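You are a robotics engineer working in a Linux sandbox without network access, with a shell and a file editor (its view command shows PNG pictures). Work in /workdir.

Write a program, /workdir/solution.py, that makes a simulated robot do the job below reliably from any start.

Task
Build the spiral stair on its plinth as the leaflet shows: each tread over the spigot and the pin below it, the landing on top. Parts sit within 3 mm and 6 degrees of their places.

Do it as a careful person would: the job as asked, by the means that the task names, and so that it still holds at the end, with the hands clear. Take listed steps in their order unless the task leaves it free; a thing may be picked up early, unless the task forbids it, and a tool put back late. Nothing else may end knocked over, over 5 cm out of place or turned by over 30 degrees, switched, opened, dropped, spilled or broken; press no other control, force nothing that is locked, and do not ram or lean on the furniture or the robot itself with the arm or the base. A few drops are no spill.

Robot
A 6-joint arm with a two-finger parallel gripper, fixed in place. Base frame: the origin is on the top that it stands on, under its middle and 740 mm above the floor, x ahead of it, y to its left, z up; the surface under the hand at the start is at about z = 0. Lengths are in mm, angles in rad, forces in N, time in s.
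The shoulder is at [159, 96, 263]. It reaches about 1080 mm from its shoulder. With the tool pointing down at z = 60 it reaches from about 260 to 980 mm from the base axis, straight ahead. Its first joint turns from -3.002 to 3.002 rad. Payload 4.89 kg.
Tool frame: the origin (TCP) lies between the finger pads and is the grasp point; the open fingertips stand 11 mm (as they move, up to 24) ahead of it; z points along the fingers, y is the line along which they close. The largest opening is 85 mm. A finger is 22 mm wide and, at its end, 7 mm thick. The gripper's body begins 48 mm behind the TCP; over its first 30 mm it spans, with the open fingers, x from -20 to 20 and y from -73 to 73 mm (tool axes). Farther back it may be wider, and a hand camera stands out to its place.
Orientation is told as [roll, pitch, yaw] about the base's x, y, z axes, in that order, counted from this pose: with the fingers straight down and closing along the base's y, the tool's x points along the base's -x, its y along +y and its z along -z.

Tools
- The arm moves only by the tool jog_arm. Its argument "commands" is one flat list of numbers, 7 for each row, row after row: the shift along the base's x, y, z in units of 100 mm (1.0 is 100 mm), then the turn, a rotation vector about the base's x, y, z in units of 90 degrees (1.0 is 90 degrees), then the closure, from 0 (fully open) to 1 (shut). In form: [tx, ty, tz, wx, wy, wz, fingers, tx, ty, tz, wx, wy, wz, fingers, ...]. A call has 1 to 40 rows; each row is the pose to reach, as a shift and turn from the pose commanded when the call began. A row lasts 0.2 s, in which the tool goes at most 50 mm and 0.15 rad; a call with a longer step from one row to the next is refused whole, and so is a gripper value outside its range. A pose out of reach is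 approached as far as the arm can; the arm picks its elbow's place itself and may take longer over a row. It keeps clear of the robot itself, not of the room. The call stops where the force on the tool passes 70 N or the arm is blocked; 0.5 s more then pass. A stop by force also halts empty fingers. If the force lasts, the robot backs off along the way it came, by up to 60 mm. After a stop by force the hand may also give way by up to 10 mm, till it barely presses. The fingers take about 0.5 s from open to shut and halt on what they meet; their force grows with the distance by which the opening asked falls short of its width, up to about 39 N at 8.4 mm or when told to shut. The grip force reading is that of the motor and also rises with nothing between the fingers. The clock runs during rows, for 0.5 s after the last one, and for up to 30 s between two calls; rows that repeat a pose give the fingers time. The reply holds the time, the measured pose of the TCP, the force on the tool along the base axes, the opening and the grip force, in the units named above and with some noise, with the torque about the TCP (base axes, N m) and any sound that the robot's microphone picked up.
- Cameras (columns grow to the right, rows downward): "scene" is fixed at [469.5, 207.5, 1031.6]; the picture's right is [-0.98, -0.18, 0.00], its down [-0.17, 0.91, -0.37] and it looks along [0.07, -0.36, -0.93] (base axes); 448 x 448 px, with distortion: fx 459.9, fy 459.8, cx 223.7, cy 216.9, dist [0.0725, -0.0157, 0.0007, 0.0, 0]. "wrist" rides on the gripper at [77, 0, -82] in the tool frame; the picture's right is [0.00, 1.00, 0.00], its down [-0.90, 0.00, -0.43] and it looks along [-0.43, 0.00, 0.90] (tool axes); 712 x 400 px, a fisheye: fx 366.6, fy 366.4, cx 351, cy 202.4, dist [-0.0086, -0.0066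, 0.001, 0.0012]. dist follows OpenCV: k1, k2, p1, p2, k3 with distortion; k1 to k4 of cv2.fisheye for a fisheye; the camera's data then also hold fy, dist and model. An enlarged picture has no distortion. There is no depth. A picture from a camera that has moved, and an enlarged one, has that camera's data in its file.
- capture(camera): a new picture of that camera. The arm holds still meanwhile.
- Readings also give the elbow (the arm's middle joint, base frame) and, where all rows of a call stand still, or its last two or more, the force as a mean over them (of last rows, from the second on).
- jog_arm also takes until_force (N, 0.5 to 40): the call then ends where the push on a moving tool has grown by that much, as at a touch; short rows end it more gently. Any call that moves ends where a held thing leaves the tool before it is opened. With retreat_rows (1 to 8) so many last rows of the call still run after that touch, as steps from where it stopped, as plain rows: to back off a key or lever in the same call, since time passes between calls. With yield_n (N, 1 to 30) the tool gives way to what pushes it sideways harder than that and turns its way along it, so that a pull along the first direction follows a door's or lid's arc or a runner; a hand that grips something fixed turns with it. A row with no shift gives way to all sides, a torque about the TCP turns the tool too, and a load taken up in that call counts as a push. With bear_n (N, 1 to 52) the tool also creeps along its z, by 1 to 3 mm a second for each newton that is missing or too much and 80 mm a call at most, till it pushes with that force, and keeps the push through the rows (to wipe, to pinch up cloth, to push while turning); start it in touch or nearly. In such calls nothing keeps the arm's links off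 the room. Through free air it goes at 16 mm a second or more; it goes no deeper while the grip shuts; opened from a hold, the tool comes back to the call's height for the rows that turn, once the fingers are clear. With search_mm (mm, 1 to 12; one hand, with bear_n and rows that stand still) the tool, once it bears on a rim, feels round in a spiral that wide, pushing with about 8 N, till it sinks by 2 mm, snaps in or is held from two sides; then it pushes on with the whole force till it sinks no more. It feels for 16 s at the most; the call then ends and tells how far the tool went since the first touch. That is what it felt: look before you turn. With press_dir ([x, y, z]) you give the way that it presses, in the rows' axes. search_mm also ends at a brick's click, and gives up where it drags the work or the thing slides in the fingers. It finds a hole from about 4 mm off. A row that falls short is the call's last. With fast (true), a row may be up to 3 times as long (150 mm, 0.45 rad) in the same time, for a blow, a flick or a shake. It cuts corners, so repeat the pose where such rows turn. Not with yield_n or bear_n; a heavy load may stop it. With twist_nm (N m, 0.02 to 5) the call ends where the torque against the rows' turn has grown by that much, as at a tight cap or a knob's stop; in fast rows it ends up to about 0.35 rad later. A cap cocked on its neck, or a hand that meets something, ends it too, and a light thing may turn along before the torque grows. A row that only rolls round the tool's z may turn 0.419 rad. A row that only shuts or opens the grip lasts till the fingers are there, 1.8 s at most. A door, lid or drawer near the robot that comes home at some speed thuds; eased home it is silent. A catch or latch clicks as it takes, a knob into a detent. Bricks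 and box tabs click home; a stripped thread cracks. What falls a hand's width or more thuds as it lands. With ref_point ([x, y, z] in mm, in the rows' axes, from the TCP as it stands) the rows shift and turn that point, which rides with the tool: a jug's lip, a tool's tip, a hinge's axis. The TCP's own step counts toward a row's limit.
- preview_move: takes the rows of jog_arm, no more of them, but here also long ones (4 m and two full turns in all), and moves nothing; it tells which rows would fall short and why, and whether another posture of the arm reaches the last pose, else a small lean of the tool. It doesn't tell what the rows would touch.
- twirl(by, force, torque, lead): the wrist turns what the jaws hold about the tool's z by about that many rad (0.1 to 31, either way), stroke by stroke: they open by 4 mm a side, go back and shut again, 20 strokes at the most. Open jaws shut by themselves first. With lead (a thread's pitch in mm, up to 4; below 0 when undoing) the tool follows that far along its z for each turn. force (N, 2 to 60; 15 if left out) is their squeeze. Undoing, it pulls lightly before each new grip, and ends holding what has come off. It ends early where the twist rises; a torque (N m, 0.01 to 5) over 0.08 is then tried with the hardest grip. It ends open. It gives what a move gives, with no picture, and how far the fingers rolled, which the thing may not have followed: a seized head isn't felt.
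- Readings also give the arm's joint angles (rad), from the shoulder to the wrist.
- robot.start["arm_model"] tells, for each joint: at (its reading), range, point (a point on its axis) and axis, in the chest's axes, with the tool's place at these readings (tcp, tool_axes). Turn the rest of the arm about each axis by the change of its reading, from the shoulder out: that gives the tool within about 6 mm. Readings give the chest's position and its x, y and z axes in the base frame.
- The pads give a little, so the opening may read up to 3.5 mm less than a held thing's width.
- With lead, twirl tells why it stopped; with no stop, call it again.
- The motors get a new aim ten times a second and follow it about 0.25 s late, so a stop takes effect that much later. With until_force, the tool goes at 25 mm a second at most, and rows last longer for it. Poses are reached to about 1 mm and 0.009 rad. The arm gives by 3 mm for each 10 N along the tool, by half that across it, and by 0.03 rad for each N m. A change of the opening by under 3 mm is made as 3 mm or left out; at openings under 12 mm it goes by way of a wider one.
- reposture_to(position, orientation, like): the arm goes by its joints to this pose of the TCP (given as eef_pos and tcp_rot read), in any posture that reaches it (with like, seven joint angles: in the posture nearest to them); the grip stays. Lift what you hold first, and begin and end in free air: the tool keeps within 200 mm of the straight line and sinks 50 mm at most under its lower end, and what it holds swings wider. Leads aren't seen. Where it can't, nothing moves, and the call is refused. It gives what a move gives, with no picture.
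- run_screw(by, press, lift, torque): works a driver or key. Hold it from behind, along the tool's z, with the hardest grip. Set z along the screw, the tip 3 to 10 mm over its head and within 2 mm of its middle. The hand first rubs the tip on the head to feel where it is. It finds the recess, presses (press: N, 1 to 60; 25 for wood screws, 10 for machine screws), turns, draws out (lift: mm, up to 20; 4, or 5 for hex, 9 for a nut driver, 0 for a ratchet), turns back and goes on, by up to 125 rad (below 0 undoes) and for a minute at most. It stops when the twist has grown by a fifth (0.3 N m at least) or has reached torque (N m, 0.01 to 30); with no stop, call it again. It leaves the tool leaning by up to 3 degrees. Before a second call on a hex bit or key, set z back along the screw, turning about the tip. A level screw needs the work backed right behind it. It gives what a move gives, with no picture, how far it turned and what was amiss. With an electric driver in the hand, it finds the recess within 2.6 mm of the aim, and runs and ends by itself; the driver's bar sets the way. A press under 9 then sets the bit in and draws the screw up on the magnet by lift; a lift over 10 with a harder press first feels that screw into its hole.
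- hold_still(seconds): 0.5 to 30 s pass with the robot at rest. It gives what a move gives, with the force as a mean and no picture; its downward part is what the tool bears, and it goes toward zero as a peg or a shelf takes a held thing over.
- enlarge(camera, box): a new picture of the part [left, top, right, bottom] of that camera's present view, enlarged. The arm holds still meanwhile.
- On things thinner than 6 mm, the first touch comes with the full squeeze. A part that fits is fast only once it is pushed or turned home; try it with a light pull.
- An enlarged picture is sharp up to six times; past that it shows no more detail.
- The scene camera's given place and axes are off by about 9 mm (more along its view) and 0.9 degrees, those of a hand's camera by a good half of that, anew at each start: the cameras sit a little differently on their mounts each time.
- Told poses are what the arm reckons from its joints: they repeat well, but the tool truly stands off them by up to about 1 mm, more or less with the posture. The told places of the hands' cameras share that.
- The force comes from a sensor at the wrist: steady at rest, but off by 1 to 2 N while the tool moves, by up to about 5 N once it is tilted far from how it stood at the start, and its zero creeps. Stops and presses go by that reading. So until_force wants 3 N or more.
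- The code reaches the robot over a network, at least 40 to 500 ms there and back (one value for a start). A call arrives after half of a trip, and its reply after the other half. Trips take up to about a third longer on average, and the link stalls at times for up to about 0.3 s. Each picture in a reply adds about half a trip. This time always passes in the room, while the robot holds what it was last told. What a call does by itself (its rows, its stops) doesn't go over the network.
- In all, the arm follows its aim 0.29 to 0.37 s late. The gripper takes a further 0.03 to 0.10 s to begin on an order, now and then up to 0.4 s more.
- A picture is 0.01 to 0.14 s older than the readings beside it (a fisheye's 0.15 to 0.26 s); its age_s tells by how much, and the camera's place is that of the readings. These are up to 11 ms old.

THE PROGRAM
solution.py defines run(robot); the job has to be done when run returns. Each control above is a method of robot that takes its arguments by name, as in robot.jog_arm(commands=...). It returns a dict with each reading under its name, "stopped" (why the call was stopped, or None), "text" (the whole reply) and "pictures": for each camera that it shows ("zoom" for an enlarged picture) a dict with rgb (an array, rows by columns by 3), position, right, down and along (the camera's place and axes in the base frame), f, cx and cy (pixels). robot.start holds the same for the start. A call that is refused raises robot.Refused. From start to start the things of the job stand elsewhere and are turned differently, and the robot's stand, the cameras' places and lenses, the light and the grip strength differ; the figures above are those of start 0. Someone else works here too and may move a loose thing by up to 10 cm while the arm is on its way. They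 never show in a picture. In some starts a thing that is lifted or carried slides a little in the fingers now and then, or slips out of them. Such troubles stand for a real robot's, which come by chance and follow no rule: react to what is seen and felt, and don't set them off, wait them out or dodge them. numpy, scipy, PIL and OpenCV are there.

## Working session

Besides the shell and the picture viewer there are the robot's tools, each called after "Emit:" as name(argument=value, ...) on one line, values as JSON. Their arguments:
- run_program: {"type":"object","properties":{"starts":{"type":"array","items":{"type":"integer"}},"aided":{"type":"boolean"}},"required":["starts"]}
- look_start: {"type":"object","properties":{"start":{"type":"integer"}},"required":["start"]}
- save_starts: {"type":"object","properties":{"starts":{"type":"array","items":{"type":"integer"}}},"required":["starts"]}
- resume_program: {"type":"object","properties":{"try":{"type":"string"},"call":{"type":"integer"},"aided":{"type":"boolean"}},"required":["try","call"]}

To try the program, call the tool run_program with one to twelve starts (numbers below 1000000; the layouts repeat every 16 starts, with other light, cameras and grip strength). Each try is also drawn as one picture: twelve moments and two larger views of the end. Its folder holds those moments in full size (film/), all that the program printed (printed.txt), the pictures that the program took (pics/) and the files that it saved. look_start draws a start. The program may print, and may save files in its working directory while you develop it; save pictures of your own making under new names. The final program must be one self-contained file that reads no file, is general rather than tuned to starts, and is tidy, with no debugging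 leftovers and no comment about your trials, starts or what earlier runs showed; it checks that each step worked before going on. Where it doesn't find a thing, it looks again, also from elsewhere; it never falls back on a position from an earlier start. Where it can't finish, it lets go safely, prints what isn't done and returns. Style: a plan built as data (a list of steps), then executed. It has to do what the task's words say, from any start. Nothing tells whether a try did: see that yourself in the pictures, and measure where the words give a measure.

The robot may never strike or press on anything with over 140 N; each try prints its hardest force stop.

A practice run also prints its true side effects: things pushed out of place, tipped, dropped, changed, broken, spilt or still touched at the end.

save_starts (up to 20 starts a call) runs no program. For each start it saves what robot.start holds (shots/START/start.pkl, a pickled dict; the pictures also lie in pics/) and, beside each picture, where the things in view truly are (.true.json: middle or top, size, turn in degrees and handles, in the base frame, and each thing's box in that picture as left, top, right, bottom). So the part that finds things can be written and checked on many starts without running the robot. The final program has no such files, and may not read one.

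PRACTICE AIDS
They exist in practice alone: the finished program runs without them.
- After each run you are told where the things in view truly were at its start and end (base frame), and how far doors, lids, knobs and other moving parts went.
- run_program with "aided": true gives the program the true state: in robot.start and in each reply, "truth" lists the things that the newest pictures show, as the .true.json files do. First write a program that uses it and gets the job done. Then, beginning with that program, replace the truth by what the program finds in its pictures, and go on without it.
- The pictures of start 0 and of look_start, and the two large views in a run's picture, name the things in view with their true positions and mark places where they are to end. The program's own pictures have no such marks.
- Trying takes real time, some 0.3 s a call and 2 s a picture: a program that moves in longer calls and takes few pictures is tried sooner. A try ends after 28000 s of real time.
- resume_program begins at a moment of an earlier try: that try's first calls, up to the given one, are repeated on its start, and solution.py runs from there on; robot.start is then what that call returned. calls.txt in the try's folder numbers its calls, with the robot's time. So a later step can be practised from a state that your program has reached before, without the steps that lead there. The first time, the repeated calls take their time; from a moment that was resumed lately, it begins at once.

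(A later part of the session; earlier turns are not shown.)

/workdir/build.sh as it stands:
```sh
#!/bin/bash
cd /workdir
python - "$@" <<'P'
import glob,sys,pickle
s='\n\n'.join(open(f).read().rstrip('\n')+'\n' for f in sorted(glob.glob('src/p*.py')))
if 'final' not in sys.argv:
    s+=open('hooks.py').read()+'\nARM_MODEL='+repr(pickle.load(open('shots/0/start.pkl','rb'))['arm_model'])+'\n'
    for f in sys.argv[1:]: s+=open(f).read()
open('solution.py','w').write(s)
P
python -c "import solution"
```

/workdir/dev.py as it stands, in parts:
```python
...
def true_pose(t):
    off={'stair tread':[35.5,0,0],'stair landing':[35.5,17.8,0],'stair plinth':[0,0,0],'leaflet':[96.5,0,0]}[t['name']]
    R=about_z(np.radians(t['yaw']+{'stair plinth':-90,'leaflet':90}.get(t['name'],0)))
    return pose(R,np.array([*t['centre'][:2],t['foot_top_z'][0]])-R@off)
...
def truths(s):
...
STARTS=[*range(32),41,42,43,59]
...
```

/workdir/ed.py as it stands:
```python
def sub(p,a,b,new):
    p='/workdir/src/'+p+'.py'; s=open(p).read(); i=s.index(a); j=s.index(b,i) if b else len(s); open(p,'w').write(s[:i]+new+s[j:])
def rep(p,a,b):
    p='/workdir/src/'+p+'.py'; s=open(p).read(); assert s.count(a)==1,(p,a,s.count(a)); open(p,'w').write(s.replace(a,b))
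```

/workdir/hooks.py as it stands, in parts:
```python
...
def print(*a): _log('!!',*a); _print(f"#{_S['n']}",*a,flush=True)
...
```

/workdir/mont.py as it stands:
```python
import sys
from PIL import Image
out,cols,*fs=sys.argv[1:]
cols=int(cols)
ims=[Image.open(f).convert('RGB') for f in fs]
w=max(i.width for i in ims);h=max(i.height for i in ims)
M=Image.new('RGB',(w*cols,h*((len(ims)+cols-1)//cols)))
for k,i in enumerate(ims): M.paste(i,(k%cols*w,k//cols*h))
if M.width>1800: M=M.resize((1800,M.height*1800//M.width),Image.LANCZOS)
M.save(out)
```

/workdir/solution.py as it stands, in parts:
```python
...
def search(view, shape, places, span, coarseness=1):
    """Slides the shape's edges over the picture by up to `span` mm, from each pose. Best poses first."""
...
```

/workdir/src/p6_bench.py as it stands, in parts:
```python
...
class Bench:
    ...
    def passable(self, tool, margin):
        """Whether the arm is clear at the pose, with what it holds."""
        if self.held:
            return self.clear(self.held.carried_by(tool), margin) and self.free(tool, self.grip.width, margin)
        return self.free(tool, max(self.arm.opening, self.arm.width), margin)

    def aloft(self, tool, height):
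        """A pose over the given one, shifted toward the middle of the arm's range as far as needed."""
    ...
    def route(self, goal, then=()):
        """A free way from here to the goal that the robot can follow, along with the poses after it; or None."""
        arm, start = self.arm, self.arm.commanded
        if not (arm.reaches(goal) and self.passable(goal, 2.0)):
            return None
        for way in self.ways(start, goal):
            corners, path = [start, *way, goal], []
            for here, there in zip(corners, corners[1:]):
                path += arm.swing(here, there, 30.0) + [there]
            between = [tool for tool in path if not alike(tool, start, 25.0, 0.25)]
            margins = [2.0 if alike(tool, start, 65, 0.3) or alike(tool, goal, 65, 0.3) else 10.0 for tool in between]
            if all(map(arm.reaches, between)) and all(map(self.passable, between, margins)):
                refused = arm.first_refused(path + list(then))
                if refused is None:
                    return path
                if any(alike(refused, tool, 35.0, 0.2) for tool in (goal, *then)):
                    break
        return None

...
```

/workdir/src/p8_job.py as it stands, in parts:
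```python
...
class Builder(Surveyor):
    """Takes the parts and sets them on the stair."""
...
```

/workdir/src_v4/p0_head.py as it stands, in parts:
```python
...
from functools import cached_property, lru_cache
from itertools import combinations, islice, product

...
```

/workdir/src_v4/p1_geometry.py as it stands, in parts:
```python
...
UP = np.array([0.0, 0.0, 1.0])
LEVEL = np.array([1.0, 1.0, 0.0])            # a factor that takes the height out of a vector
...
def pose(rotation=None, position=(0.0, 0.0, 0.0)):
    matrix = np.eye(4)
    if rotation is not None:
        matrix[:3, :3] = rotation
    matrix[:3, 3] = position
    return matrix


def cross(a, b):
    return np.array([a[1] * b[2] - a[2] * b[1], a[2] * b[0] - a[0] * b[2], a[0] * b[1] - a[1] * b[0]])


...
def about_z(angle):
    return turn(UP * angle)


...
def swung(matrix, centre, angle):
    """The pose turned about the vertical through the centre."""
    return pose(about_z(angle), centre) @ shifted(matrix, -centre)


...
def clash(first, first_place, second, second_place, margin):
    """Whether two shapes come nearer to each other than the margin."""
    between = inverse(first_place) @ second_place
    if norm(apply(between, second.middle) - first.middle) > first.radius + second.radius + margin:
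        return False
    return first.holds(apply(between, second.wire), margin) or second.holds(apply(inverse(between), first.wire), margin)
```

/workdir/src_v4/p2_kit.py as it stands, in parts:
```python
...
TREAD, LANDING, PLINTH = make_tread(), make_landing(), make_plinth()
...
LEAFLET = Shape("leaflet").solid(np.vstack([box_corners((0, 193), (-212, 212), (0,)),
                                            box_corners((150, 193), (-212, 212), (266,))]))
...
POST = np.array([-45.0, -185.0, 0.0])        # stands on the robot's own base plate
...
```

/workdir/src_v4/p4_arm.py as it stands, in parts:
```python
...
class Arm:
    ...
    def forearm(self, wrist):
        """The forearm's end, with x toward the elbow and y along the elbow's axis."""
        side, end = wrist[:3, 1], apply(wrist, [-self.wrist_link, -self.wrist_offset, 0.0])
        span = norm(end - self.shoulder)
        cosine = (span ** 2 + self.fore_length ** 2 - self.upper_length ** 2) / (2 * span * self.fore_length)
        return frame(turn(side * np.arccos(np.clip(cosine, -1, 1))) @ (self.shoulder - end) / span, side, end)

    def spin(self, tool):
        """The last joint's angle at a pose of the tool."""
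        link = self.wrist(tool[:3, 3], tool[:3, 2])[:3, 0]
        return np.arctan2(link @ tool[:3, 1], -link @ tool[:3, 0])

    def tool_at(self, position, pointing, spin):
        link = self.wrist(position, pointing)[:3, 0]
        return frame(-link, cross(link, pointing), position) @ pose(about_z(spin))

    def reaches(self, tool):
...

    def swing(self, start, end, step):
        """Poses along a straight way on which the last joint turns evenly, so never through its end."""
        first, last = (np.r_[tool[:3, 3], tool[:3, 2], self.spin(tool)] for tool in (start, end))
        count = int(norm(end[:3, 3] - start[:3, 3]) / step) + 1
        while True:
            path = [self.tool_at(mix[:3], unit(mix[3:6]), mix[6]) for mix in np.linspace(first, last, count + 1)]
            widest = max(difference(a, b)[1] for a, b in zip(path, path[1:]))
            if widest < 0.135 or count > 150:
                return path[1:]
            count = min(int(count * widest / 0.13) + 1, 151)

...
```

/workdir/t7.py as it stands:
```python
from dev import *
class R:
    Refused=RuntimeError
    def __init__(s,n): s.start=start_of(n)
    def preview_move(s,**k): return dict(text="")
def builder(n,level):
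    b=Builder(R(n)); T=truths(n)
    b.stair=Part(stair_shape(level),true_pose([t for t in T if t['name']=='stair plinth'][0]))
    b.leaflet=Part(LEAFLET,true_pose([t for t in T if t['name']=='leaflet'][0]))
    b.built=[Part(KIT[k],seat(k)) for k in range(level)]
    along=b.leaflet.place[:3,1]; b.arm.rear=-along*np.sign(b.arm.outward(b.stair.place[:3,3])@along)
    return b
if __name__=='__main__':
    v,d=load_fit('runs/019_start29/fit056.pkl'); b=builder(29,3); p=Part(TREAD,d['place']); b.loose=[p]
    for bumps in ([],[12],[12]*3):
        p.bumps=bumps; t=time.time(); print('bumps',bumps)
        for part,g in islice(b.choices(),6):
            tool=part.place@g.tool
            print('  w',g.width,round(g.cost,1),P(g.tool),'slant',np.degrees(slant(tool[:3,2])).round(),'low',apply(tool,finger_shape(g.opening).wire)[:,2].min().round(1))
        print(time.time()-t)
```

```bash
cd /workdir && for s in 1610 1611 1603; do echo == $s; python - $s <<'E'
import sys,re
last=None
for l in open(f'/workdir/runs/026_start{sys.argv[1]}/log.txt'):
    m=re.search(r"\('leaflet', \(.*?\), \S+",l)
    if m: print(l.split()[0],m[0])
    if 'TEST DROP' in l: print(l.strip()); last=1
    if last and ' approach ' in l: print('    lay at',l[:70]); last=None
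E
done; ./build.sh final; rm -rf src_v5; cp -r src src_v5; cp solution.py final_v5.py; md5sum solution.py; grep -nE "open\(|pickle|truth|TEST" solution.py; wc -l solution.py
```

```text
== 1610
#1 ('leaflet', (-7.0, 771.0, 133.0), 45.0,
#78 !! fit tread 2: TEST DROP
    lay at #85 approach [457.1 742.4 8.9] yaw 133.3 lean 0.3 grip w30 cost 1.0 [-
#144 !! fit tread 4: TEST DROP
    lay at #152 approach [38.1 412.8 23.4] yaw 114.3 lean 90.0 grip w6 cost 4.2 [
#206 !! fit tread 5: TEST DROP
    lay at #214 approach [371.8 596.0 1.6] yaw 100.7 lean 6.6 grip w30 cost 1.0 [
#247 !! fit the landing: TEST DROP
    lay at #255 approach [217.6 765.5 9.7] yaw -177.7 lean 0.3 grip w14 cost 0.0 
== 1611
#4 ('leaflet', (557.0, -554.0, 133.0), -90.0,
#91 !! fit tread 2: TEST DROP
    lay at #107 approach [257.7 -790.1 8.0] yaw 113.1 lean 0.6 grip w30 cost 1.0 
#164 !! fit tread 4: TEST DROP
    lay at #175 approach [291.2 -618.0 14.4] yaw 174.0 lean 89.5 grip w6 cost 4.2
#230 !! fit tread 5: TEST DROP
    lay at #242 approach [309.0 -467.8 36.6] yaw -60.5 lean 90.2 grip w12 cost 8.
#295 !! fit the landing: TEST DROP
    lay at #303 approach [391.0 -659.4 1.5] yaw -2.4 lean 5.0 grip w14 cost 1.1 [
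== 1603
#1 ('leaflet', (563.0, -579.0, 133.0), -90.0,
#82 !! fit tread 2: TEST DROP
    lay at #91 approach [201.5 -845.3 8.6] yaw -2.2 lean 0.4 grip w30 cost 1.0 [-
#149 !! fit tread 4: TEST DROP
    lay at #156 approach [225.5 -249.7 8.7] yaw -114.6 lean 0.3 grip w30 cost 1.0
#205 !! fit tread 5: TEST DROP
    lay at #213 approach [154.4 -504.6 13.3] yaw -144.1 lean 89.9 grip w6 cost 4.
#265 !! fit the landing: TEST DROP
    lay at #273 approach [397.2 -751.6 9.7] yaw -97.2 lean 0.6 grip w14 cost 0.1 
e9374727369ce9775257252a6473533a  solution.py
1572 solution.py
```

```bash
cd /workdir && python - <<'E'
from dev import *
for s,p,y in ((1610,[217.6,765.5,9.7],-177.7),(1611,[391,-659.4,1.5],-2.4),(1603,[397.2,-751.6,9.7],-97.2)):
    L=true_pose([t for t in truths(s) if t['name']=='leaflet'][0])
    print(s,'gap from the dropped landing to the leaflet',next(m for m in range(-4,200) if clash(LEAFLET,L,LANDING,pose(about_z(np.radians(y)),p),m)))
E
```

```text
1610 gap from the dropped landing to the leaflet 0
1611 gap from the dropped landing to the leaflet -4
1603 gap from the dropped landing to the leaflet 11
```

Emit:
run_program(starts=[32000,32001,32002,32003,32004,32005,32006,32007], aided=false)

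```text
start 32000: the program ran to its end; ended at 455 s after 204 calls; force stops 0; side effects: none; picture: runs/027_start32000/film.png
truly, at the start (base frame, mm): stair plinth middle [502.0, -277.0, 17.0], turned -171.0 degrees; stair tread middle [735.0, -262.0, 46.0], turned -3.0 degrees; stair tread middle [782.0, -28.0, 38.0], turned 80.0 degrees; stair tread middle [842.0, -388.0, 46.0], turned -28.0 degrees; stair tread middle [323.0, -187.0, 46.0], turned -85.0 degrees; stair tread middle [202.0, -187.0, 46.0], turned -92.0 degrees; stair landing middle [221.0, -344.0, 52.0], turned 86.0 degrees
truly, at the end (base frame, mm): stair plinth middle [502.0, -277.0, 17.0], turned -171.0 degrees; stair tread middle [468.0, -268.0, 84.0], turned 164.0 degrees; stair tread middle [471.0, -294.0, 108.0], turned -151.0 degrees; stair tread middle [493.0, -311.0, 132.0], turned -106.0 degrees; stair tread middle [485.0, -246.0, 60.0], turned 119.0 degrees; stair tread middle [520.0, -308.0, 156.0], turned -61.0 degrees; stair landing middle [541.0, -269.0, 186.0], turned -16.0 degrees; leaflet middle [514.0, -512.0, 133.0], turned -178.0 degrees; landing board middle [265.0, -260.0, 4.0], turned 180.0 degrees; tread board middle [752.0, -257.0, 4.0], turned -179.0 degrees
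The stair is built.

start 32001: the program ran to its end; ended at 398 s after 222 calls; force stops 0; side effects: none; picture: runs/027_start32001/film.png
truly, at the start (base frame, mm): stair plinth middle [493.0, -247.0, 17.0], turned -180.0 degrees; stair tread middle [825.0, -171.0, 46.0], turned 107.0 degrees; stair tread middle [696.0, -187.0, 46.0], turned -96.0 degrees; stair tread middle [805.0, -321.0, 46.0], turned -132.0 degrees; stair tread middle [324.0, -180.0, 46.0], turned -86.0 degrees; stair tread middle [203.0, -177.0, 46.0], turned -93.0 degrees; stair landing middle [260.0, -328.0, 52.0], turned 165.0 degrees; tread board middle [755.0, -260.0, 4.0], turned 180.0 degrees; landing board middle [265.0, -251.0, 4.0], turned 179.0 degrees
truly, at the end (base frame, mm): stair plinth middle [493.0, -247.0, 17.0], turned -180.0 degrees; stair tread middle [478.0, -280.0, 132.0], turned -115.0 degrees; stair tread middle [461.0, -233.0, 84.0], turned 155.0 degrees; stair tread middle [460.0, -260.0, 108.0], turned -160.0 degrees; stair tread middle [481.0, -214.0, 60.0], turned 110.0 degrees; stair tread middle [506.0, -281.0, 156.0], turned -70.0 degrees; stair landing middle [533.0, -246.0, 186.0], turned -25.0 degrees; leaflet middle [512.0, -505.0, 133.0], turned -180.0 degrees; landing board middle [265.0, -251.0, 4.0], turned 179.0 degrees; tread board middle [755.0, -260.0, 4.0], turned 180.0 degrees
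fit tread 1: stopped in row 20: the held thing left the tool; the commanded pose is now the measured one
fit tread 2: the tread is no longer where it was
The stair is built.

start 32002: the program ran to its end; ended at 504 s after 262 calls; force stops 0; side effects: none; picture: runs/027_start32002/film.png
truly, at the start (base frame, mm): stair plinth middle [510.0, -240.0, 17.0], turned 180.0 degrees; stair tread middle [870.0, -165.0, 46.0], turned 40.0 degrees; stair tread middle [670.0, -126.0, 38.0], turned -122.0 degrees; stair tread middle [783.0, -343.0, 46.0], turned -4.0 degrees; stair tread middle [332.0, -213.0, 46.0], turned -21.0 degrees; stair tread middle [202.0, -187.0, 46.0], turned -92.0 degrees; stair landing middle [187.0, -397.0, 52.0], turned 172.0 degrees; tread board middle [755.0, -260.0, 4.0], turned -180.0 degrees
truly, at the end (base frame, mm): stair plinth middle [510.0, -240.0, 17.0], turned -180.0 degrees; stair tread middle [495.0, -272.0, 132.0], turned -115.0 degrees; stair tread middle [478.0, -226.0, 84.0], turned 155.0 degrees; stair tread middle [477.0, -253.0, 108.0], turned -160.0 degrees; stair tread middle [498.0, -207.0, 60.0], turned 110.0 degrees; stair tread middle [522.0, -273.0, 156.0], turned -70.0 degrees; stair landing middle [550.0, -239.0, 186.0], turned -25.0 degrees; leaflet middle [523.0, -507.0, 133.0], turned 179.0 degrees; landing board middle [265.0, -260.0, 4.0], turned -180.0 degrees; tread board middle [755.0, -260.0, 4.0], turned -180.0 degrees
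fit tread 3: stopped in row 11: the held thing left the tool; the commanded pose is now the measured one
fit the landing: stopped in row 7: the held thing left the tool; the commanded pose is now the measured one
The stair is built.

start 32003: the program ran to its end; ended at 56 s after 9 calls; force stops 0; side effects: none; picture: runs/027_start32003/film.png
truly, at the start (base frame, mm): stair plinth middle [305.0, -542.0, 17.0], turned -90.0 degrees; stair tread middle [230.0, -212.0, 46.0], turned 154.0 degrees; stair tread middle [129.0, -375.0, 38.0], turned -88.0 degrees; stair tread middle [352.0, -247.0, 46.0], turned -91.0 degrees; stair tread middle [238.0, -727.0, 46.0], turned 5.0 degrees; stair tread middle [238.0, -848.0, 46.0], turned -2.0 degrees; stair landing middle [380.0, -863.0, 52.0], turned 12.0 degrees
truly, at the end (base frame, mm): stair plinth middle [305.0, -542.0, 17.0], turned -90.0 degrees; stair tread middle [230.0, -212.0, 46.0], turned 154.0 degrees; stair tread middle [129.0, -375.0, 38.0], turned -88.0 degrees; stair tread middle [352.0, -247.0, 46.0], turned -91.0 degrees; stair tread middle [238.0, -727.0, 46.0], turned 5.0 degrees; stair tread middle [238.0, -848.0, 46.0], turned -2.0 degrees; stair landing middle [380.0, -863.0, 52.0], turned 12.0 degrees
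find the plinth: the plinth is not to be seen
find the plinth: the plinth is not to be seen
find the plinth: the plinth is not to be seen
Not done: find the plinth; calibrate the cameras; find the treads and the landing; fit tread 1; fit tread 2; fit tread 3; fit tread 4; fit tread 5; fit the landing; check the stair

start 32004: the program ran to its end; ended at 409 s after 199 calls; force stops 0; side effects: none; picture: runs/027_start32004/film.png
truly, at the start (base frame, mm): stair plinth middle [255.0, -528.0, 17.0], turned 177.0 degrees; stair tread middle [266.0, -223.0, 46.0], turned -42.0 degrees; stair tread middle [149.0, -368.0, 38.0], turned -92.0 degrees; stair tread middle [421.0, -232.0, 46.0], turned -65.0 degrees; stair tread middle [233.0, -725.0, 46.0], turned 1.0 degrees; stair tread middle [224.0, -846.0, 46.0], turned -6.0 degrees; stair landing middle [377.0, -753.0, 52.0], turned 169.0 degrees; landing board middle [301.0, -788.0, 4.0], turned -94.0 degrees; leaflet middle [561.0, -577.0, 133.0], turned -90.0 degrees
truly, at the end (base frame, mm): stair plinth middle [255.0, -528.0, 17.0], turned 177.0 degrees; stair tread middle [265.0, -562.0, 156.0], turned -73.0 degrees; stair tread middle [224.0, -511.0, 84.0], turned 152.0 degrees; stair tread middle [238.0, -559.0, 132.0], turned -118.0 degrees; stair tread middle [245.0, -494.0, 60.0], turned 107.0 degrees; stair tread middle [221.0, -538.0, 108.0], turned -164.0 degrees; stair landing middle [294.0, -530.0, 186.0], turned -28.0 degrees; leaflet middle [561.0, -577.0, 133.0], turned -90.0 degrees; tread board middle [310.0, -295.0, 4.0], turned -90.0 degrees; landing board middle [301.0, -788.0, 4.0], turned -94.0 degrees
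fit tread 5: the fingers did not get round the tread
fit tread 5: the tread is no longer where it was
The stair is built.

start 32005: the program ran to its end; ended at 384 s after 195 calls; force stops 0; side effects: none; picture: runs/027_start32005/film.png
truly, at the start (base frame, mm): stair plinth middle [509.0, -183.0, 17.0], turned 173.0 degrees; stair tread middle [812.0, -114.0, 46.0], turned -87.0 degrees; stair tread middle [711.0, -36.0, 43.0], turned -171.0 degrees; stair tread middle [752.0, -252.0, 46.0], turned -173.0 degrees; stair tread middle [320.0, -134.0, 46.0], turned -88.0 degrees; stair tread middle [200.0, -129.0, 46.0], turned -93.0 degrees; stair landing middle [199.0, -278.0, 52.0], turned 165.0 degrees; leaflet middle [512.0, -456.0, 133.0], turned -179.0 degrees; landing board middle [258.0, -204.0, 4.0], turned 177.0 degrees; lime spindle blank middle [50.0, -513.0, 23.0], turned 101.0 degrees; cherry spindle blank middle [-35.0, -505.0, 18.0], turned 84.0 degrees
truly, at the end (base frame, mm): stair plinth middle [509.0, -183.0, 17.0], turned 173.0 degrees; stair tread middle [475.0, -191.0, 108.0], turned -167.0 degrees; stair tread middle [491.0, -213.0, 132.0], turned -122.0 degrees; stair tread middle [502.0, -149.0, 60.0], turned 103.0 degrees; stair tread middle [480.0, -164.0, 84.0], turned 148.0 degrees; stair tread middle [518.0, -217.0, 156.0], turned -77.0 degrees; stair landing middle [549.0, -185.0, 186.0], turned -32.0 degrees; leaflet middle [512.0, -456.0, 133.0], turned -179.0 degrees; landing board middle [258.0, -204.0, 4.0], turned 177.0 degrees; tread board middle [754.0, -190.0, 4.0], turned -177.0 degrees
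The stair is built.

start 32006: the program ran to its end; ended at 379 s after 199 calls; force stops 0; side effects: none; picture: runs/027_start32006/film.png
truly, at the start (base frame, mm): stair plinth middle [261.0, -543.0, 17.0], turned -79.0 degrees; stair tread middle [249.0, -183.0, 46.0], turned 98.0 degrees; stair tread middle [229.0, -357.0, 46.0], turned -8.0 degrees; stair tread middle [368.0, -328.0, 46.0], turned 165.0 degrees; stair tread middle [231.0, -742.0, 46.0], turned 1.0 degrees; stair tread middle [223.0, -863.0, 46.0], turned -6.0 degrees; stair landing middle [359.0, -840.0, 52.0], turned -178.0 degrees
truly, at the end (base frame, mm): stair plinth middle [261.0, -543.0, 17.0], turned -79.0 degrees; stair tread middle [291.0, -524.0, 156.0], turned 31.0 degrees; stair tread middle [230.0, -561.0, 60.0], turned -149.0 degrees; stair tread middle [279.0, -573.0, 108.0], turned -59.0 degrees; stair tread middle [252.0, -577.0, 84.0], turned -104.0 degrees; stair tread middle [295.0, -551.0, 132.0], turned -14.0 degrees; stair landing middle [251.0, -504.0, 186.0], turned 76.0 degrees; leaflet middle [550.0, -540.0, 133.0], turned -90.0 degrees; tread board middle [304.0, -301.0, 4.0], turned -92.0 degrees; landing board middle [300.0, -805.0, 4.0], turned -94.0 degrees
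fit tread 3: the tread has left the fingers
The stair is built.

start 32007: the program ran to its end; ended at 444 s after 243 calls; force stops 0; side effects: none; picture: runs/027_start32007/film.png
truly, at the start (base frame, mm): stair plinth middle [503.0, -263.0, 17.0], turned 171.0 degrees; stair tread middle [720.0, -191.0, 46.0], turned 169.0 degrees; stair tread middle [716.0, -4.0, 38.0], turned 174.0 degrees; stair tread middle [848.0, -175.0, 46.0], turned -5.0 degrees; stair tread middle [323.0, -187.0, 46.0], turned -85.0 degrees; stair tread middle [202.0, -187.0, 46.0], turned -92.0 degrees; stair landing middle [184.0, -328.0, 52.0], turned -167.0 degrees; landing board middle [265.0, -260.0, 4.0], turned 180.0 degrees; leaflet middle [502.0, -510.0, 133.0], turned 180.0 degrees; tread board middle [755.0, -260.0, 4.0], turned -180.0 degrees
truly, at the end (base frame, mm): stair plinth middle [503.0, -263.0, 17.0], turned 171.0 degrees; stair tread middle [474.0, -243.0, 84.0], turned 146.0 degrees; stair tread middle [468.0, -270.0, 108.0], turned -169.0 degrees; stair tread middle [483.0, -293.0, 132.0], turned -124.0 degrees; stair tread middle [496.0, -228.0, 60.0], turned 101.0 degrees; stair tread middle [509.0, -299.0, 156.0], turned -79.0 degrees; stair landing middle [542.0, -269.0, 186.0], turned -34.0 degrees; leaflet middle [502.0, -510.0, 133.0], turned 180.0 degrees; landing board middle [265.0, -260.0, 4.0], turned -180.0 degrees; tread board middle [755.0, -260.0, 4.0], turned 180.0 degrees
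fit tread 2: the tread is no longer where it was
fit the landing: stopped in row 10: the held thing left the tool; the commanded pose is now the measured one
The stair is built.
```

```bash
cd /workdir && R=runs/027_start32003; cat $R/calls.txt; ls $R/pics | grep png; python mont.py /tmp/m32003.png 2 $R/pics/000_scene.png $R/pics/000_wrist.png; cat $R/pics/000_wrist.json | head -c 400
```

```text
1 0.2 s capture
2 0.8 s capture
3 18.4 s hold_still
4 18.8 s capture
5 19.4 s capture
6 38.0 s hold_still
7 38.3 s capture
8 38.9 s capture
9 55.8 s hold_still
000_scene.png
000_wrist.png
001_scene.png
002_wrist.png
005_scene.png
006_wrist.png
009_scene.png
010_wrist.png
{"position": [-110.4, -526.1, 374.0], "right": [-0.0005, 1.0, -0.0006], "down": [0.9026, 0.0007, 0.4306], "along": [0.4306, -0.0004, -0.9026], "f": 366.6, "cx": 351.0, "cy": 202.4, "fy": 366.4, "dist": [-0.0086, -0.0066, 0.001, 0.0012], "model": "fisheye", "age_s": 0.196}
```

View /tmp/m32003.png

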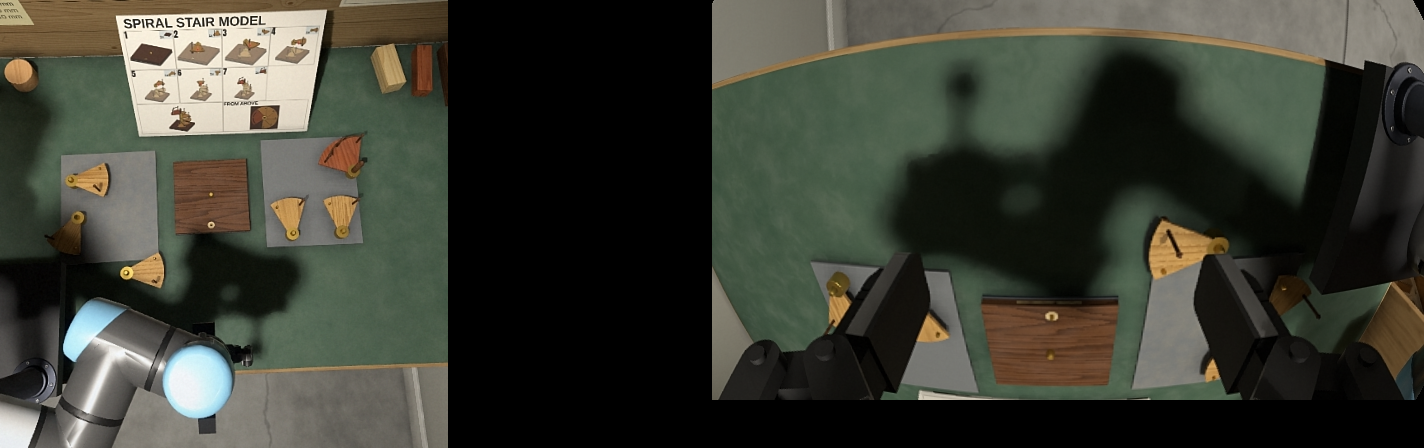

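Emit:
save_starts(starts=[32003])

```text
shots/32003: start.pkl, pics/000_scene.true.json, pics/000_wrist.true.json
```

```bash
cd /workdir && cat > t13.py <<'E'
from t7 import *
def why(arm,tool):
    wrist=arm.wrist(tool[:3,3],tool[:3,2]); side,forearm=wrist[:3,1],arm.forearm(wrist)
    ahead,back,end=cross(side,UP),forearm[:3,0],forearm[:3,3]-arm.shoulder
    elbow=forearm[:3,3]+arm.fore_length*back
    links=np.array([np.linspace(arm.shoulder,elbow,5)+arm.upper_offset*side,np.linspace(elbow,forearm[:3,3],5)])
    return f"reach {arm.reaches(tool)} span {norm(end):.0f} post {norm((links-POST)*LEVEL,axis=2).min(1).round()} j1 {np.arctan2(ahead[1],ahead[0]):.2f} spin {arm.spin(tool):.2f}"
if __name__=='__main__':
    b=Builder(R(32003)); arm=b.arm; print(b.robot.start['eef_pos'],b.robot.start['joint angles'],arm.shoulder,why(arm,arm.tool),b.passable(arm.tool,2))
    goal=b.aloft(arm.tool_at(np.array([305.,-542,0]),-UP,0.0),350.0)
    for t in arm.swing(arm.tool,goal,30): print(t[:3,3].round(),why(arm,t),b.passable(t,2),b.passable(t,10))
    for a in np.arange(.04,.6,.08): t=swung(arm.tool,arm.shoulder,a); print(round(a,2),t[:3,3].round(),why(arm,t),b.passable(t,2))
    for n in STARTS:
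        b=Builder(R(n))
        if not b.arm.reaches(b.arm.tool) or n%16 in(3,4,6,8,11): print(n,b.robot.start['eef_pos'],why(b.arm,b.arm.tool))
E
python t13.py
```

```text
[-33.3, -526.4, 293.0] [-2.0, 0.129, 0.0, 1.833, 1.963, 1.571, -2.0] [ 60.1   0.2 263.3] reach False span 498 post [221.  31.] j1 -2.00 spin -2.00 True
[  -5. -528.  298.] reach False span 499 post [232.  37.] j1 -1.95 spin -1.83 True True
[  23. -529.  302.] reach False span 500 post [241.  46.] j1 -1.90 spin -1.67 True True
[  51. -530.  307.] reach False span 503 post [248.  56.] j1 -1.84 spin -1.50 True True
[  79. -532.  312.] reach True span 507 post [255.  68.] j1 -1.79 spin -1.33 True True
[ 108. -533.  317.] reach True span 512 post [261.  80.] j1 -1.73 spin -1.17 True True
[ 136. -534.  322.] reach True span 519 post [265.  94.] j1 -1.68 spin -1.00 True True
[ 164. -536.  326.] reach True span 526 post [269. 104.] j1 -1.63 spin -0.83 True True
[ 192. -537.  331.] reach True span 535 post [273. 109.] j1 -1.57 spin -0.67 True True
[ 220. -538.  336.] reach True span 545 post [276. 115.] j1 -1.52 spin -0.50 True True
[ 249. -539.  340.] reach True span 556 post [279. 123.] j1 -1.47 spin -0.33 True True
[ 277. -541.  345.] reach True span 568 post [281. 132.] j1 -1.42 spin -0.17 True True
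[ 305. -542.  350.] reach True span 582 post [285. 143.] j1 -1.37 spin -0.00 True True
0.04 [ -12. -530.  293.] reach False span 498 post [227.  37.] j1 -1.96 spin -2.00 True
0.12 [  30. -534.  293.] reach False span 498 post [238.  52.] j1 -1.88 spin -2.00 True
0.2 [  73. -534.  293.] reach True span 498 post [248.  69.] j1 -1.80 spin -2.00 True
0.28 [ 116. -532.  293.] reach True span 498 post [258.  85.] j1 -1.72 spin -2.00 True
0.36 [ 158. -526.  293.] reach True span 498 post [268. 102.] j1 -1.64 spin -2.00 True
0.44 [ 200. -516.  293.] reach True span 498 post [277. 114.] j1 -1.56 spin -2.00 True
0.52 [ 241. -503.  293.] reach True span 498 post [286. 125.] j1 -1.48 spin -2.00 True
3 [425.1, -319.0, 297.6] reach True span 458 post [340. 189.] j1 -1.00 spin -1.00
4 [244.3, -373.4, 274.6] reach True span 389 post [316. 133.] j1 -1.44 spin -1.44
6 [524.0, -267.1, 265.1] reach True span 484 post [344. 206.] j1 -0.78 spin -0.77
8 [267.1, -390.2, 319.3] reach True span 438 post [319. 139.] j1 -1.39 spin -1.39
11 [-261.1, -730.7, 431.9] reach False span 800 post [126. 105.] j1 -2.15 spin -2.15
19 [303.7, -396.7, 309.7] reach True span 451 post [325. 149.] j1 -1.31 spin -1.31
20 [129.4, -631.0, 261.5] reach True span 573 post [226.  92.] j1 -1.67 spin -1.67
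22 [247.6, -479.4, 277.6] reach True span 473 post [293. 131.] j1 -1.46 spin -1.46
24 [97.2, -470.7, 258.9] reach True span 425 post [281.  68.] j1 -1.78 spin -1.78
27 [-162.4, -758.7, 350.9] reach True span 755 post [151.  76.] j1 -2.03 spin -2.03
43 [-195.8, -751.2, 299.5] reach True span 736 post [142.  78.] j1 -2.07 spin -2.07
59 [468.3, -254.0, 345.9] reach True span 487 post [346. 202.] j1 -0.84 spin -0.84
```

```bash
cd /workdir && python - <<'E'
from ed import *
rep('p0_head',"combinations, islice","combinations, dropwhile, islice")
rep('p6_bench',"""            if all(map(arm.reaches, between)) and all(map(self.passable, between, margins)):
""","""            if arm.keeps_in_reach([start, *between]) and all(map(self.passable, between, margins)):
""")
rep('p4_arm',"""    def swing(self, start, end, step):""",'''    def keeps_in_reach(self, path):
        """Whether a path stays within the limits above, once it is inside them."""
        return all(dropwhile(lambda inside: not inside, map(self.reaches, path)))

    def swing(self, start, end, step):''')
E
```

```text
(no output)
```

Emit:
save_starts(starts=[4800,4801,4802,4803,4804,4805,4806,4807,4808,4809,4810,4811,4812,4813,4814,4815,4816,4817,4818,4819])

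```text
shots/4800: start.pkl, pics/000_scene.true.json, pics/000_wrist.true.json
shots/4801: start.pkl, pics/000_scene.true.json, pics/000_wrist.true.json
shots/4802: start.pkl, pics/000_scene.true.json, pics/000_wrist.true.json
shots/4803: start.pkl, pics/000_scene.true.json, pics/000_wrist.true.json
shots/4804: start.pkl, pics/000_scene.true.json, pics/000_wrist.true.json
shots/4805: start.pkl, pics/000_scene.true.json, pics/000_wrist.true.json
shots/4806: start.pkl, pics/000_scene.true.json, pics/000_wrist.true.json
shots/4807: start.pkl, pics/000_scene.true.json, pics/000_wrist.true.json
shots/4808: start.pkl, pics/000_scene.true.json, pics/000_wrist.true.json
shots/4809: start.pkl, pics/000_scene.true.json, pics/000_wrist.true.json
shots/4810: start.pkl, pics/000_scene.true.json, pics/000_wrist.true.json
shots/4811: start.pkl, pics/000_scene.true.json, pics/000_wrist.true.json
shots/4812: start.pkl, pics/000_scene.true.json, pics/000_wrist.true.json
shots/4813: start.pkl, pics/000_scene.true.json, pics/000_wrist.true.json
shots/4814: start.pkl, pics/000_scene.true.json, pics/000_wrist.true.json
shots/4815: start.pkl, pics/000_scene.true.json, pics/000_wrist.true.json
shots/4816: start.pkl, pics/000_scene.true.json, pics/000_wrist.true.json
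shots/4817: start.pkl, pics/000_scene.true.json, pics/000_wrist.true.json
shots/4818: start.pkl, pics/000_scene.true.json, pics/000_wrist.true.json
shots/4819: start.pkl, pics/000_scene.true.json, pics/000_wrist.true.json
```

Emit:
save_starts(starts=[4820,4821,4822,4823,4824,4825,4826,4827,4828,4829,4830,4831,4832,4833,4834,4835,4836,4837,4838,4839])

```text
shots/4820: start.pkl, pics/000_scene.true.json, pics/000_wrist.true.json
shots/4821: start.pkl, pics/000_scene.true.json, pics/000_wrist.true.json
shots/4822: start.pkl, pics/000_scene.true.json, pics/000_wrist.true.json
shots/4823: start.pkl, pics/000_scene.true.json, pics/000_wrist.true.json
shots/4824: start.pkl, pics/000_scene.true.json, pics/000_wrist.true.json
shots/4825: start.pkl, pics/000_scene.true.json, pics/000_wrist.true.json
shots/4826: start.pkl, pics/000_scene.true.json, pics/000_wrist.true.json
shots/4827: start.pkl, pics/000_scene.true.json, pics/000_wrist.true.json
shots/4828: start.pkl, pics/000_scene.true.json, pics/000_wrist.true.json
shots/4829: start.pkl, pics/000_scene.true.json, pics/000_wrist.true.json
shots/4830: start.pkl, pics/000_scene.true.json, pics/000_wrist.true.json
shots/4831: start.pkl, pics/000_scene.true.json, pics/000_wrist.true.json
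shots/4832: start.pkl, pics/000_scene.true.json, pics/000_wrist.true.json
shots/4833: start.pkl, pics/000_scene.true.json, pics/000_wrist.true.json
shots/4834: start.pkl, pics/000_scene.true.json, pics/000_wrist.true.json
shots/4835: start.pkl, pics/000_scene.true.json, pics/000_wrist.true.json
shots/4836: start.pkl, pics/000_scene.true.json, pics/000_wrist.true.json
shots/4837: start.pkl, pics/000_scene.true.json, pics/000_wrist.true.json
shots/4838: start.pkl, pics/000_scene.true.json, pics/000_wrist.true.json
shots/4839: start.pkl, pics/000_scene.true.json, pics/000_wrist.true.json
```

Emit:
save_starts(starts=[4840,4841,4842,4843,4844,4845,4846,4847,4848,4849,4850,4851,4852,4853,4854,4855,4856,4857,4858,4859])

```text
shots/4840: start.pkl, pics/000_scene.true.json, pics/000_wrist.true.json
shots/4841: start.pkl, pics/000_scene.true.json, pics/000_wrist.true.json
shots/4842: start.pkl, pics/000_scene.true.json, pics/000_wrist.true.json
shots/4843: start.pkl, pics/000_scene.true.json, pics/000_wrist.true.json
shots/4844: start.pkl, pics/000_scene.true.json, pics/000_wrist.true.json
shots/4845: start.pkl, pics/000_scene.true.json, pics/000_wrist.true.json
shots/4846: start.pkl, pics/000_scene.true.json, pics/000_wrist.true.json
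shots/4847: start.pkl, pics/000_scene.true.json, pics/000_wrist.true.json
shots/4848: start.pkl, pics/000_scene.true.json, pics/000_wrist.true.json
shots/4849: start.pkl, pics/000_scene.true.json, pics/000_wrist.true.json
shots/4850: start.pkl, pics/000_scene.true.json, pics/000_wrist.true.json
shots/4851: start.pkl, pics/000_scene.true.json, pics/000_wrist.true.json
shots/4852: start.pkl, pics/000_scene.true.json, pics/000_wrist.true.json
shots/4853: start.pkl, pics/000_scene.true.json, pics/000_wrist.true.json
shots/4854: start.pkl, pics/000_scene.true.json, pics/000_wrist.true.json
shots/4855: start.pkl, pics/000_scene.true.json, pics/000_wrist.true.json
shots/4856: start.pkl, pics/000_scene.true.json, pics/000_wrist.true.json
shots/4857: start.pkl, pics/000_scene.true.json, pics/000_wrist.true.json
shots/4858: start.pkl, pics/000_scene.true.json, pics/000_wrist.true.json
shots/4859: start.pkl, pics/000_scene.true.json, pics/000_wrist.true.json
```

Emit:
save_starts(starts=[4860,4861,4862,4863,4864,4865,4866,4867,4868,4869,4870,4871,4872,4873,4874,4875,4876,4877,4878,4879])

```text
shots/4860: start.pkl, pics/000_scene.true.json, pics/000_wrist.true.json
shots/4861: start.pkl, pics/000_scene.true.json, pics/000_wrist.true.json
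shots/4862: start.pkl, pics/000_scene.true.json, pics/000_wrist.true.json
shots/4863: start.pkl, pics/000_scene.true.json, pics/000_wrist.true.json
shots/4864: start.pkl, pics/000_scene.true.json, pics/000_wrist.true.json
shots/4865: start.pkl, pics/000_scene.true.json, pics/000_wrist.true.json
shots/4866: start.pkl, pics/000_scene.true.json, pics/000_wrist.true.json
shots/4867: start.pkl, pics/000_scene.true.json, pics/000_wrist.true.json
shots/4868: start.pkl, pics/000_scene.true.json, pics/000_wrist.true.json
shots/4869: start.pkl, pics/000_scene.true.json, pics/000_wrist.true.json
shots/4870: start.pkl, pics/000_scene.true.json, pics/000_wrist.true.json
shots/4871: start.pkl, pics/000_scene.true.json, pics/000_wrist.true.json
shots/4872: start.pkl, pics/000_scene.true.json, pics/000_wrist.true.json
shots/4873: start.pkl, pics/000_scene.true.json, pics/000_wrist.true.json
shots/4874: start.pkl, pics/000_scene.true.json, pics/000_wrist.true.json
shots/4875: start.pkl, pics/000_scene.true.json, pics/000_wrist.true.json
shots/4876: start.pkl, pics/000_scene.true.json, pics/000_wrist.true.json
shots/4877: start.pkl, pics/000_scene.true.json, pics/000_wrist.true.json
shots/4878: start.pkl, pics/000_scene.true.json, pics/000_wrist.true.json
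shots/4879: start.pkl, pics/000_scene.true.json, pics/000_wrist.true.json
```

Emit:
save_starts(starts=[4883,4884,4886,4888,4890,4891,4893,4899,4900,4902,4904,4906,4907,4909,4915,4916,4918,4920,4922,4923])

```text
shots/4883: start.pkl, pics/000_scene.true.json, pics/000_wrist.true.json
shots/4884: start.pkl, pics/000_scene.true.json, pics/000_wrist.true.json
shots/4886: start.pkl, pics/000_scene.true.json, pics/000_wrist.true.json
shots/4888: start.pkl, pics/000_scene.true.json, pics/000_wrist.true.json
shots/4890: start.pkl, pics/000_scene.true.json, pics/000_wrist.true.json
shots/4891: start.pkl, pics/000_scene.true.json, pics/000_wrist.true.json
shots/4893: start.pkl, pics/000_scene.true.json, pics/000_wrist.true.json
shots/4899: start.pkl, pics/000_scene.true.json, pics/000_wrist.true.json
shots/4900: start.pkl, pics/000_scene.true.json, pics/000_wrist.true.json
shots/4902: start.pkl, pics/000_scene.true.json, pics/000_wrist.true.json
shots/4904: start.pkl, pics/000_scene.true.json, pics/000_wrist.true.json
shots/4906: start.pkl, pics/000_scene.true.json, pics/000_wrist.true.json
shots/4907: start.pkl, pics/000_scene.true.json, pics/000_wrist.true.json
shots/4909: start.pkl, pics/000_scene.true.json, pics/000_wrist.true.json
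shots/4915: start.pkl, pics/000_scene.true.json, pics/000_wrist.true.json
shots/4916: start.pkl, pics/000_scene.true.json, pics/000_wrist.true.json
shots/4918: start.pkl, pics/000_scene.true.json, pics/000_wrist.true.json
shots/4920: start.pkl, pics/000_scene.true.json, pics/000_wrist.true.json
shots/4922: start.pkl, pics/000_scene.true.json, pics/000_wrist.true.json
shots/4923: start.pkl, pics/000_scene.true.json, pics/000_wrist.true.json
```

```bash
cd /workdir && ls && wc -l src/*.py && cat build.sh && cat t11.py
```

```text
build.sh
common.py
d.py
dev.py
ed.py
final_v3.py
final_v4.py
final_v5.py
hooks.py
lay.py
log.sh
mont.py
pics
runs
seg.sh
shapefit.py
shots
solution.py
src
src_v1
src_v2
src_v3
src_v4
src_v5
start0
stat.py
t1.py
t10.py
t11.py
t12.py
t13.py
t2.py
t3.py
t4.py
t5.py
t6.py
t7.py
t8.py
t9.py
tri.py
x_drop.py
x_lift.py
x_move.py
x_probe.py
x_wrap.py
   19 src/p0_head.py
  202 src/p1_geometry.py
  112 src/p2_kit.py
  295 src/p3_pictures.py
  163 src/p4_arm.py
   73 src/p5_grips.py
  108 src/p6_bench.py
  252 src/p7_survey.py
  336 src/p8_job.py
 1560 total
#!/bin/bash
cd /workdir
python - "$@" <<'P'
import glob,sys,pickle
s='\n\n'.join(open(f).read().rstrip('\n')+'\n' for f in sorted(glob.glob('src/p*.py')))
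if 'final' not in sys.argv:
    s+=open('hooks.py').read()+'\nARM_MODEL='+repr(pickle.load(open('shots/0/start.pkl','rb'))['arm_model'])+'\n'
    for f in sys.argv[1:]: s+=open(f).read()
open('solution.py','w').write(s)
P
python -c "import solution"
from t7 import *
rng=np.random.default_rng(0)
def gap(b,L,t):
    w=b.arm.wrist(t[:3,3],t[:3,2]); bodies=[(hand_shape(85),t),(WRIST,w),(FOREARM,b.arm.forearm(w))]
    g=next((m for m in range(0,100,8) if any(clash(LEAFLET,L,s,p,m) for s,p in bodies)),99)
    wall=200-max(apply(inverse(L)@p,s.wire)[:,0].max() for s,p in bodies)
    return g,round(wall)
for n in STARTS[:32]:
    b=builder(n,0); L=b.leaflet.place; b.leaflet=None; b.arm.rear=np.array([-1.,0,0]); out=[]
    def move(path,**k):
        gs=np.array([gap(b,L,t) for t in path]); out.append(f"{gs[:,0].min()}/{gs[:,1].min()}@{path[-1][2,3]:.0f}"); b.arm.commanded=b.arm.tool=path[-1]
    b.arm.move=move; true=b.stair.place; b.stair.place=shifted(true,rng.normal(0,15,3)*LEVEL)
    b.go([b.aloft(b.arm.tool_at(b.stair.place[:3,3],-UP,0.0),350.0)]); b.look_at(b.stair,330.0); b.stair.place=true
    for spin,tilt,distance in ((0.0,0.35,330.0),(-2.0,0.15,270.0),(2.0,0.5,270.0)): b.look_at(b.stair,distance,spin,tilt)
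    print(n,*out,flush=True)
```

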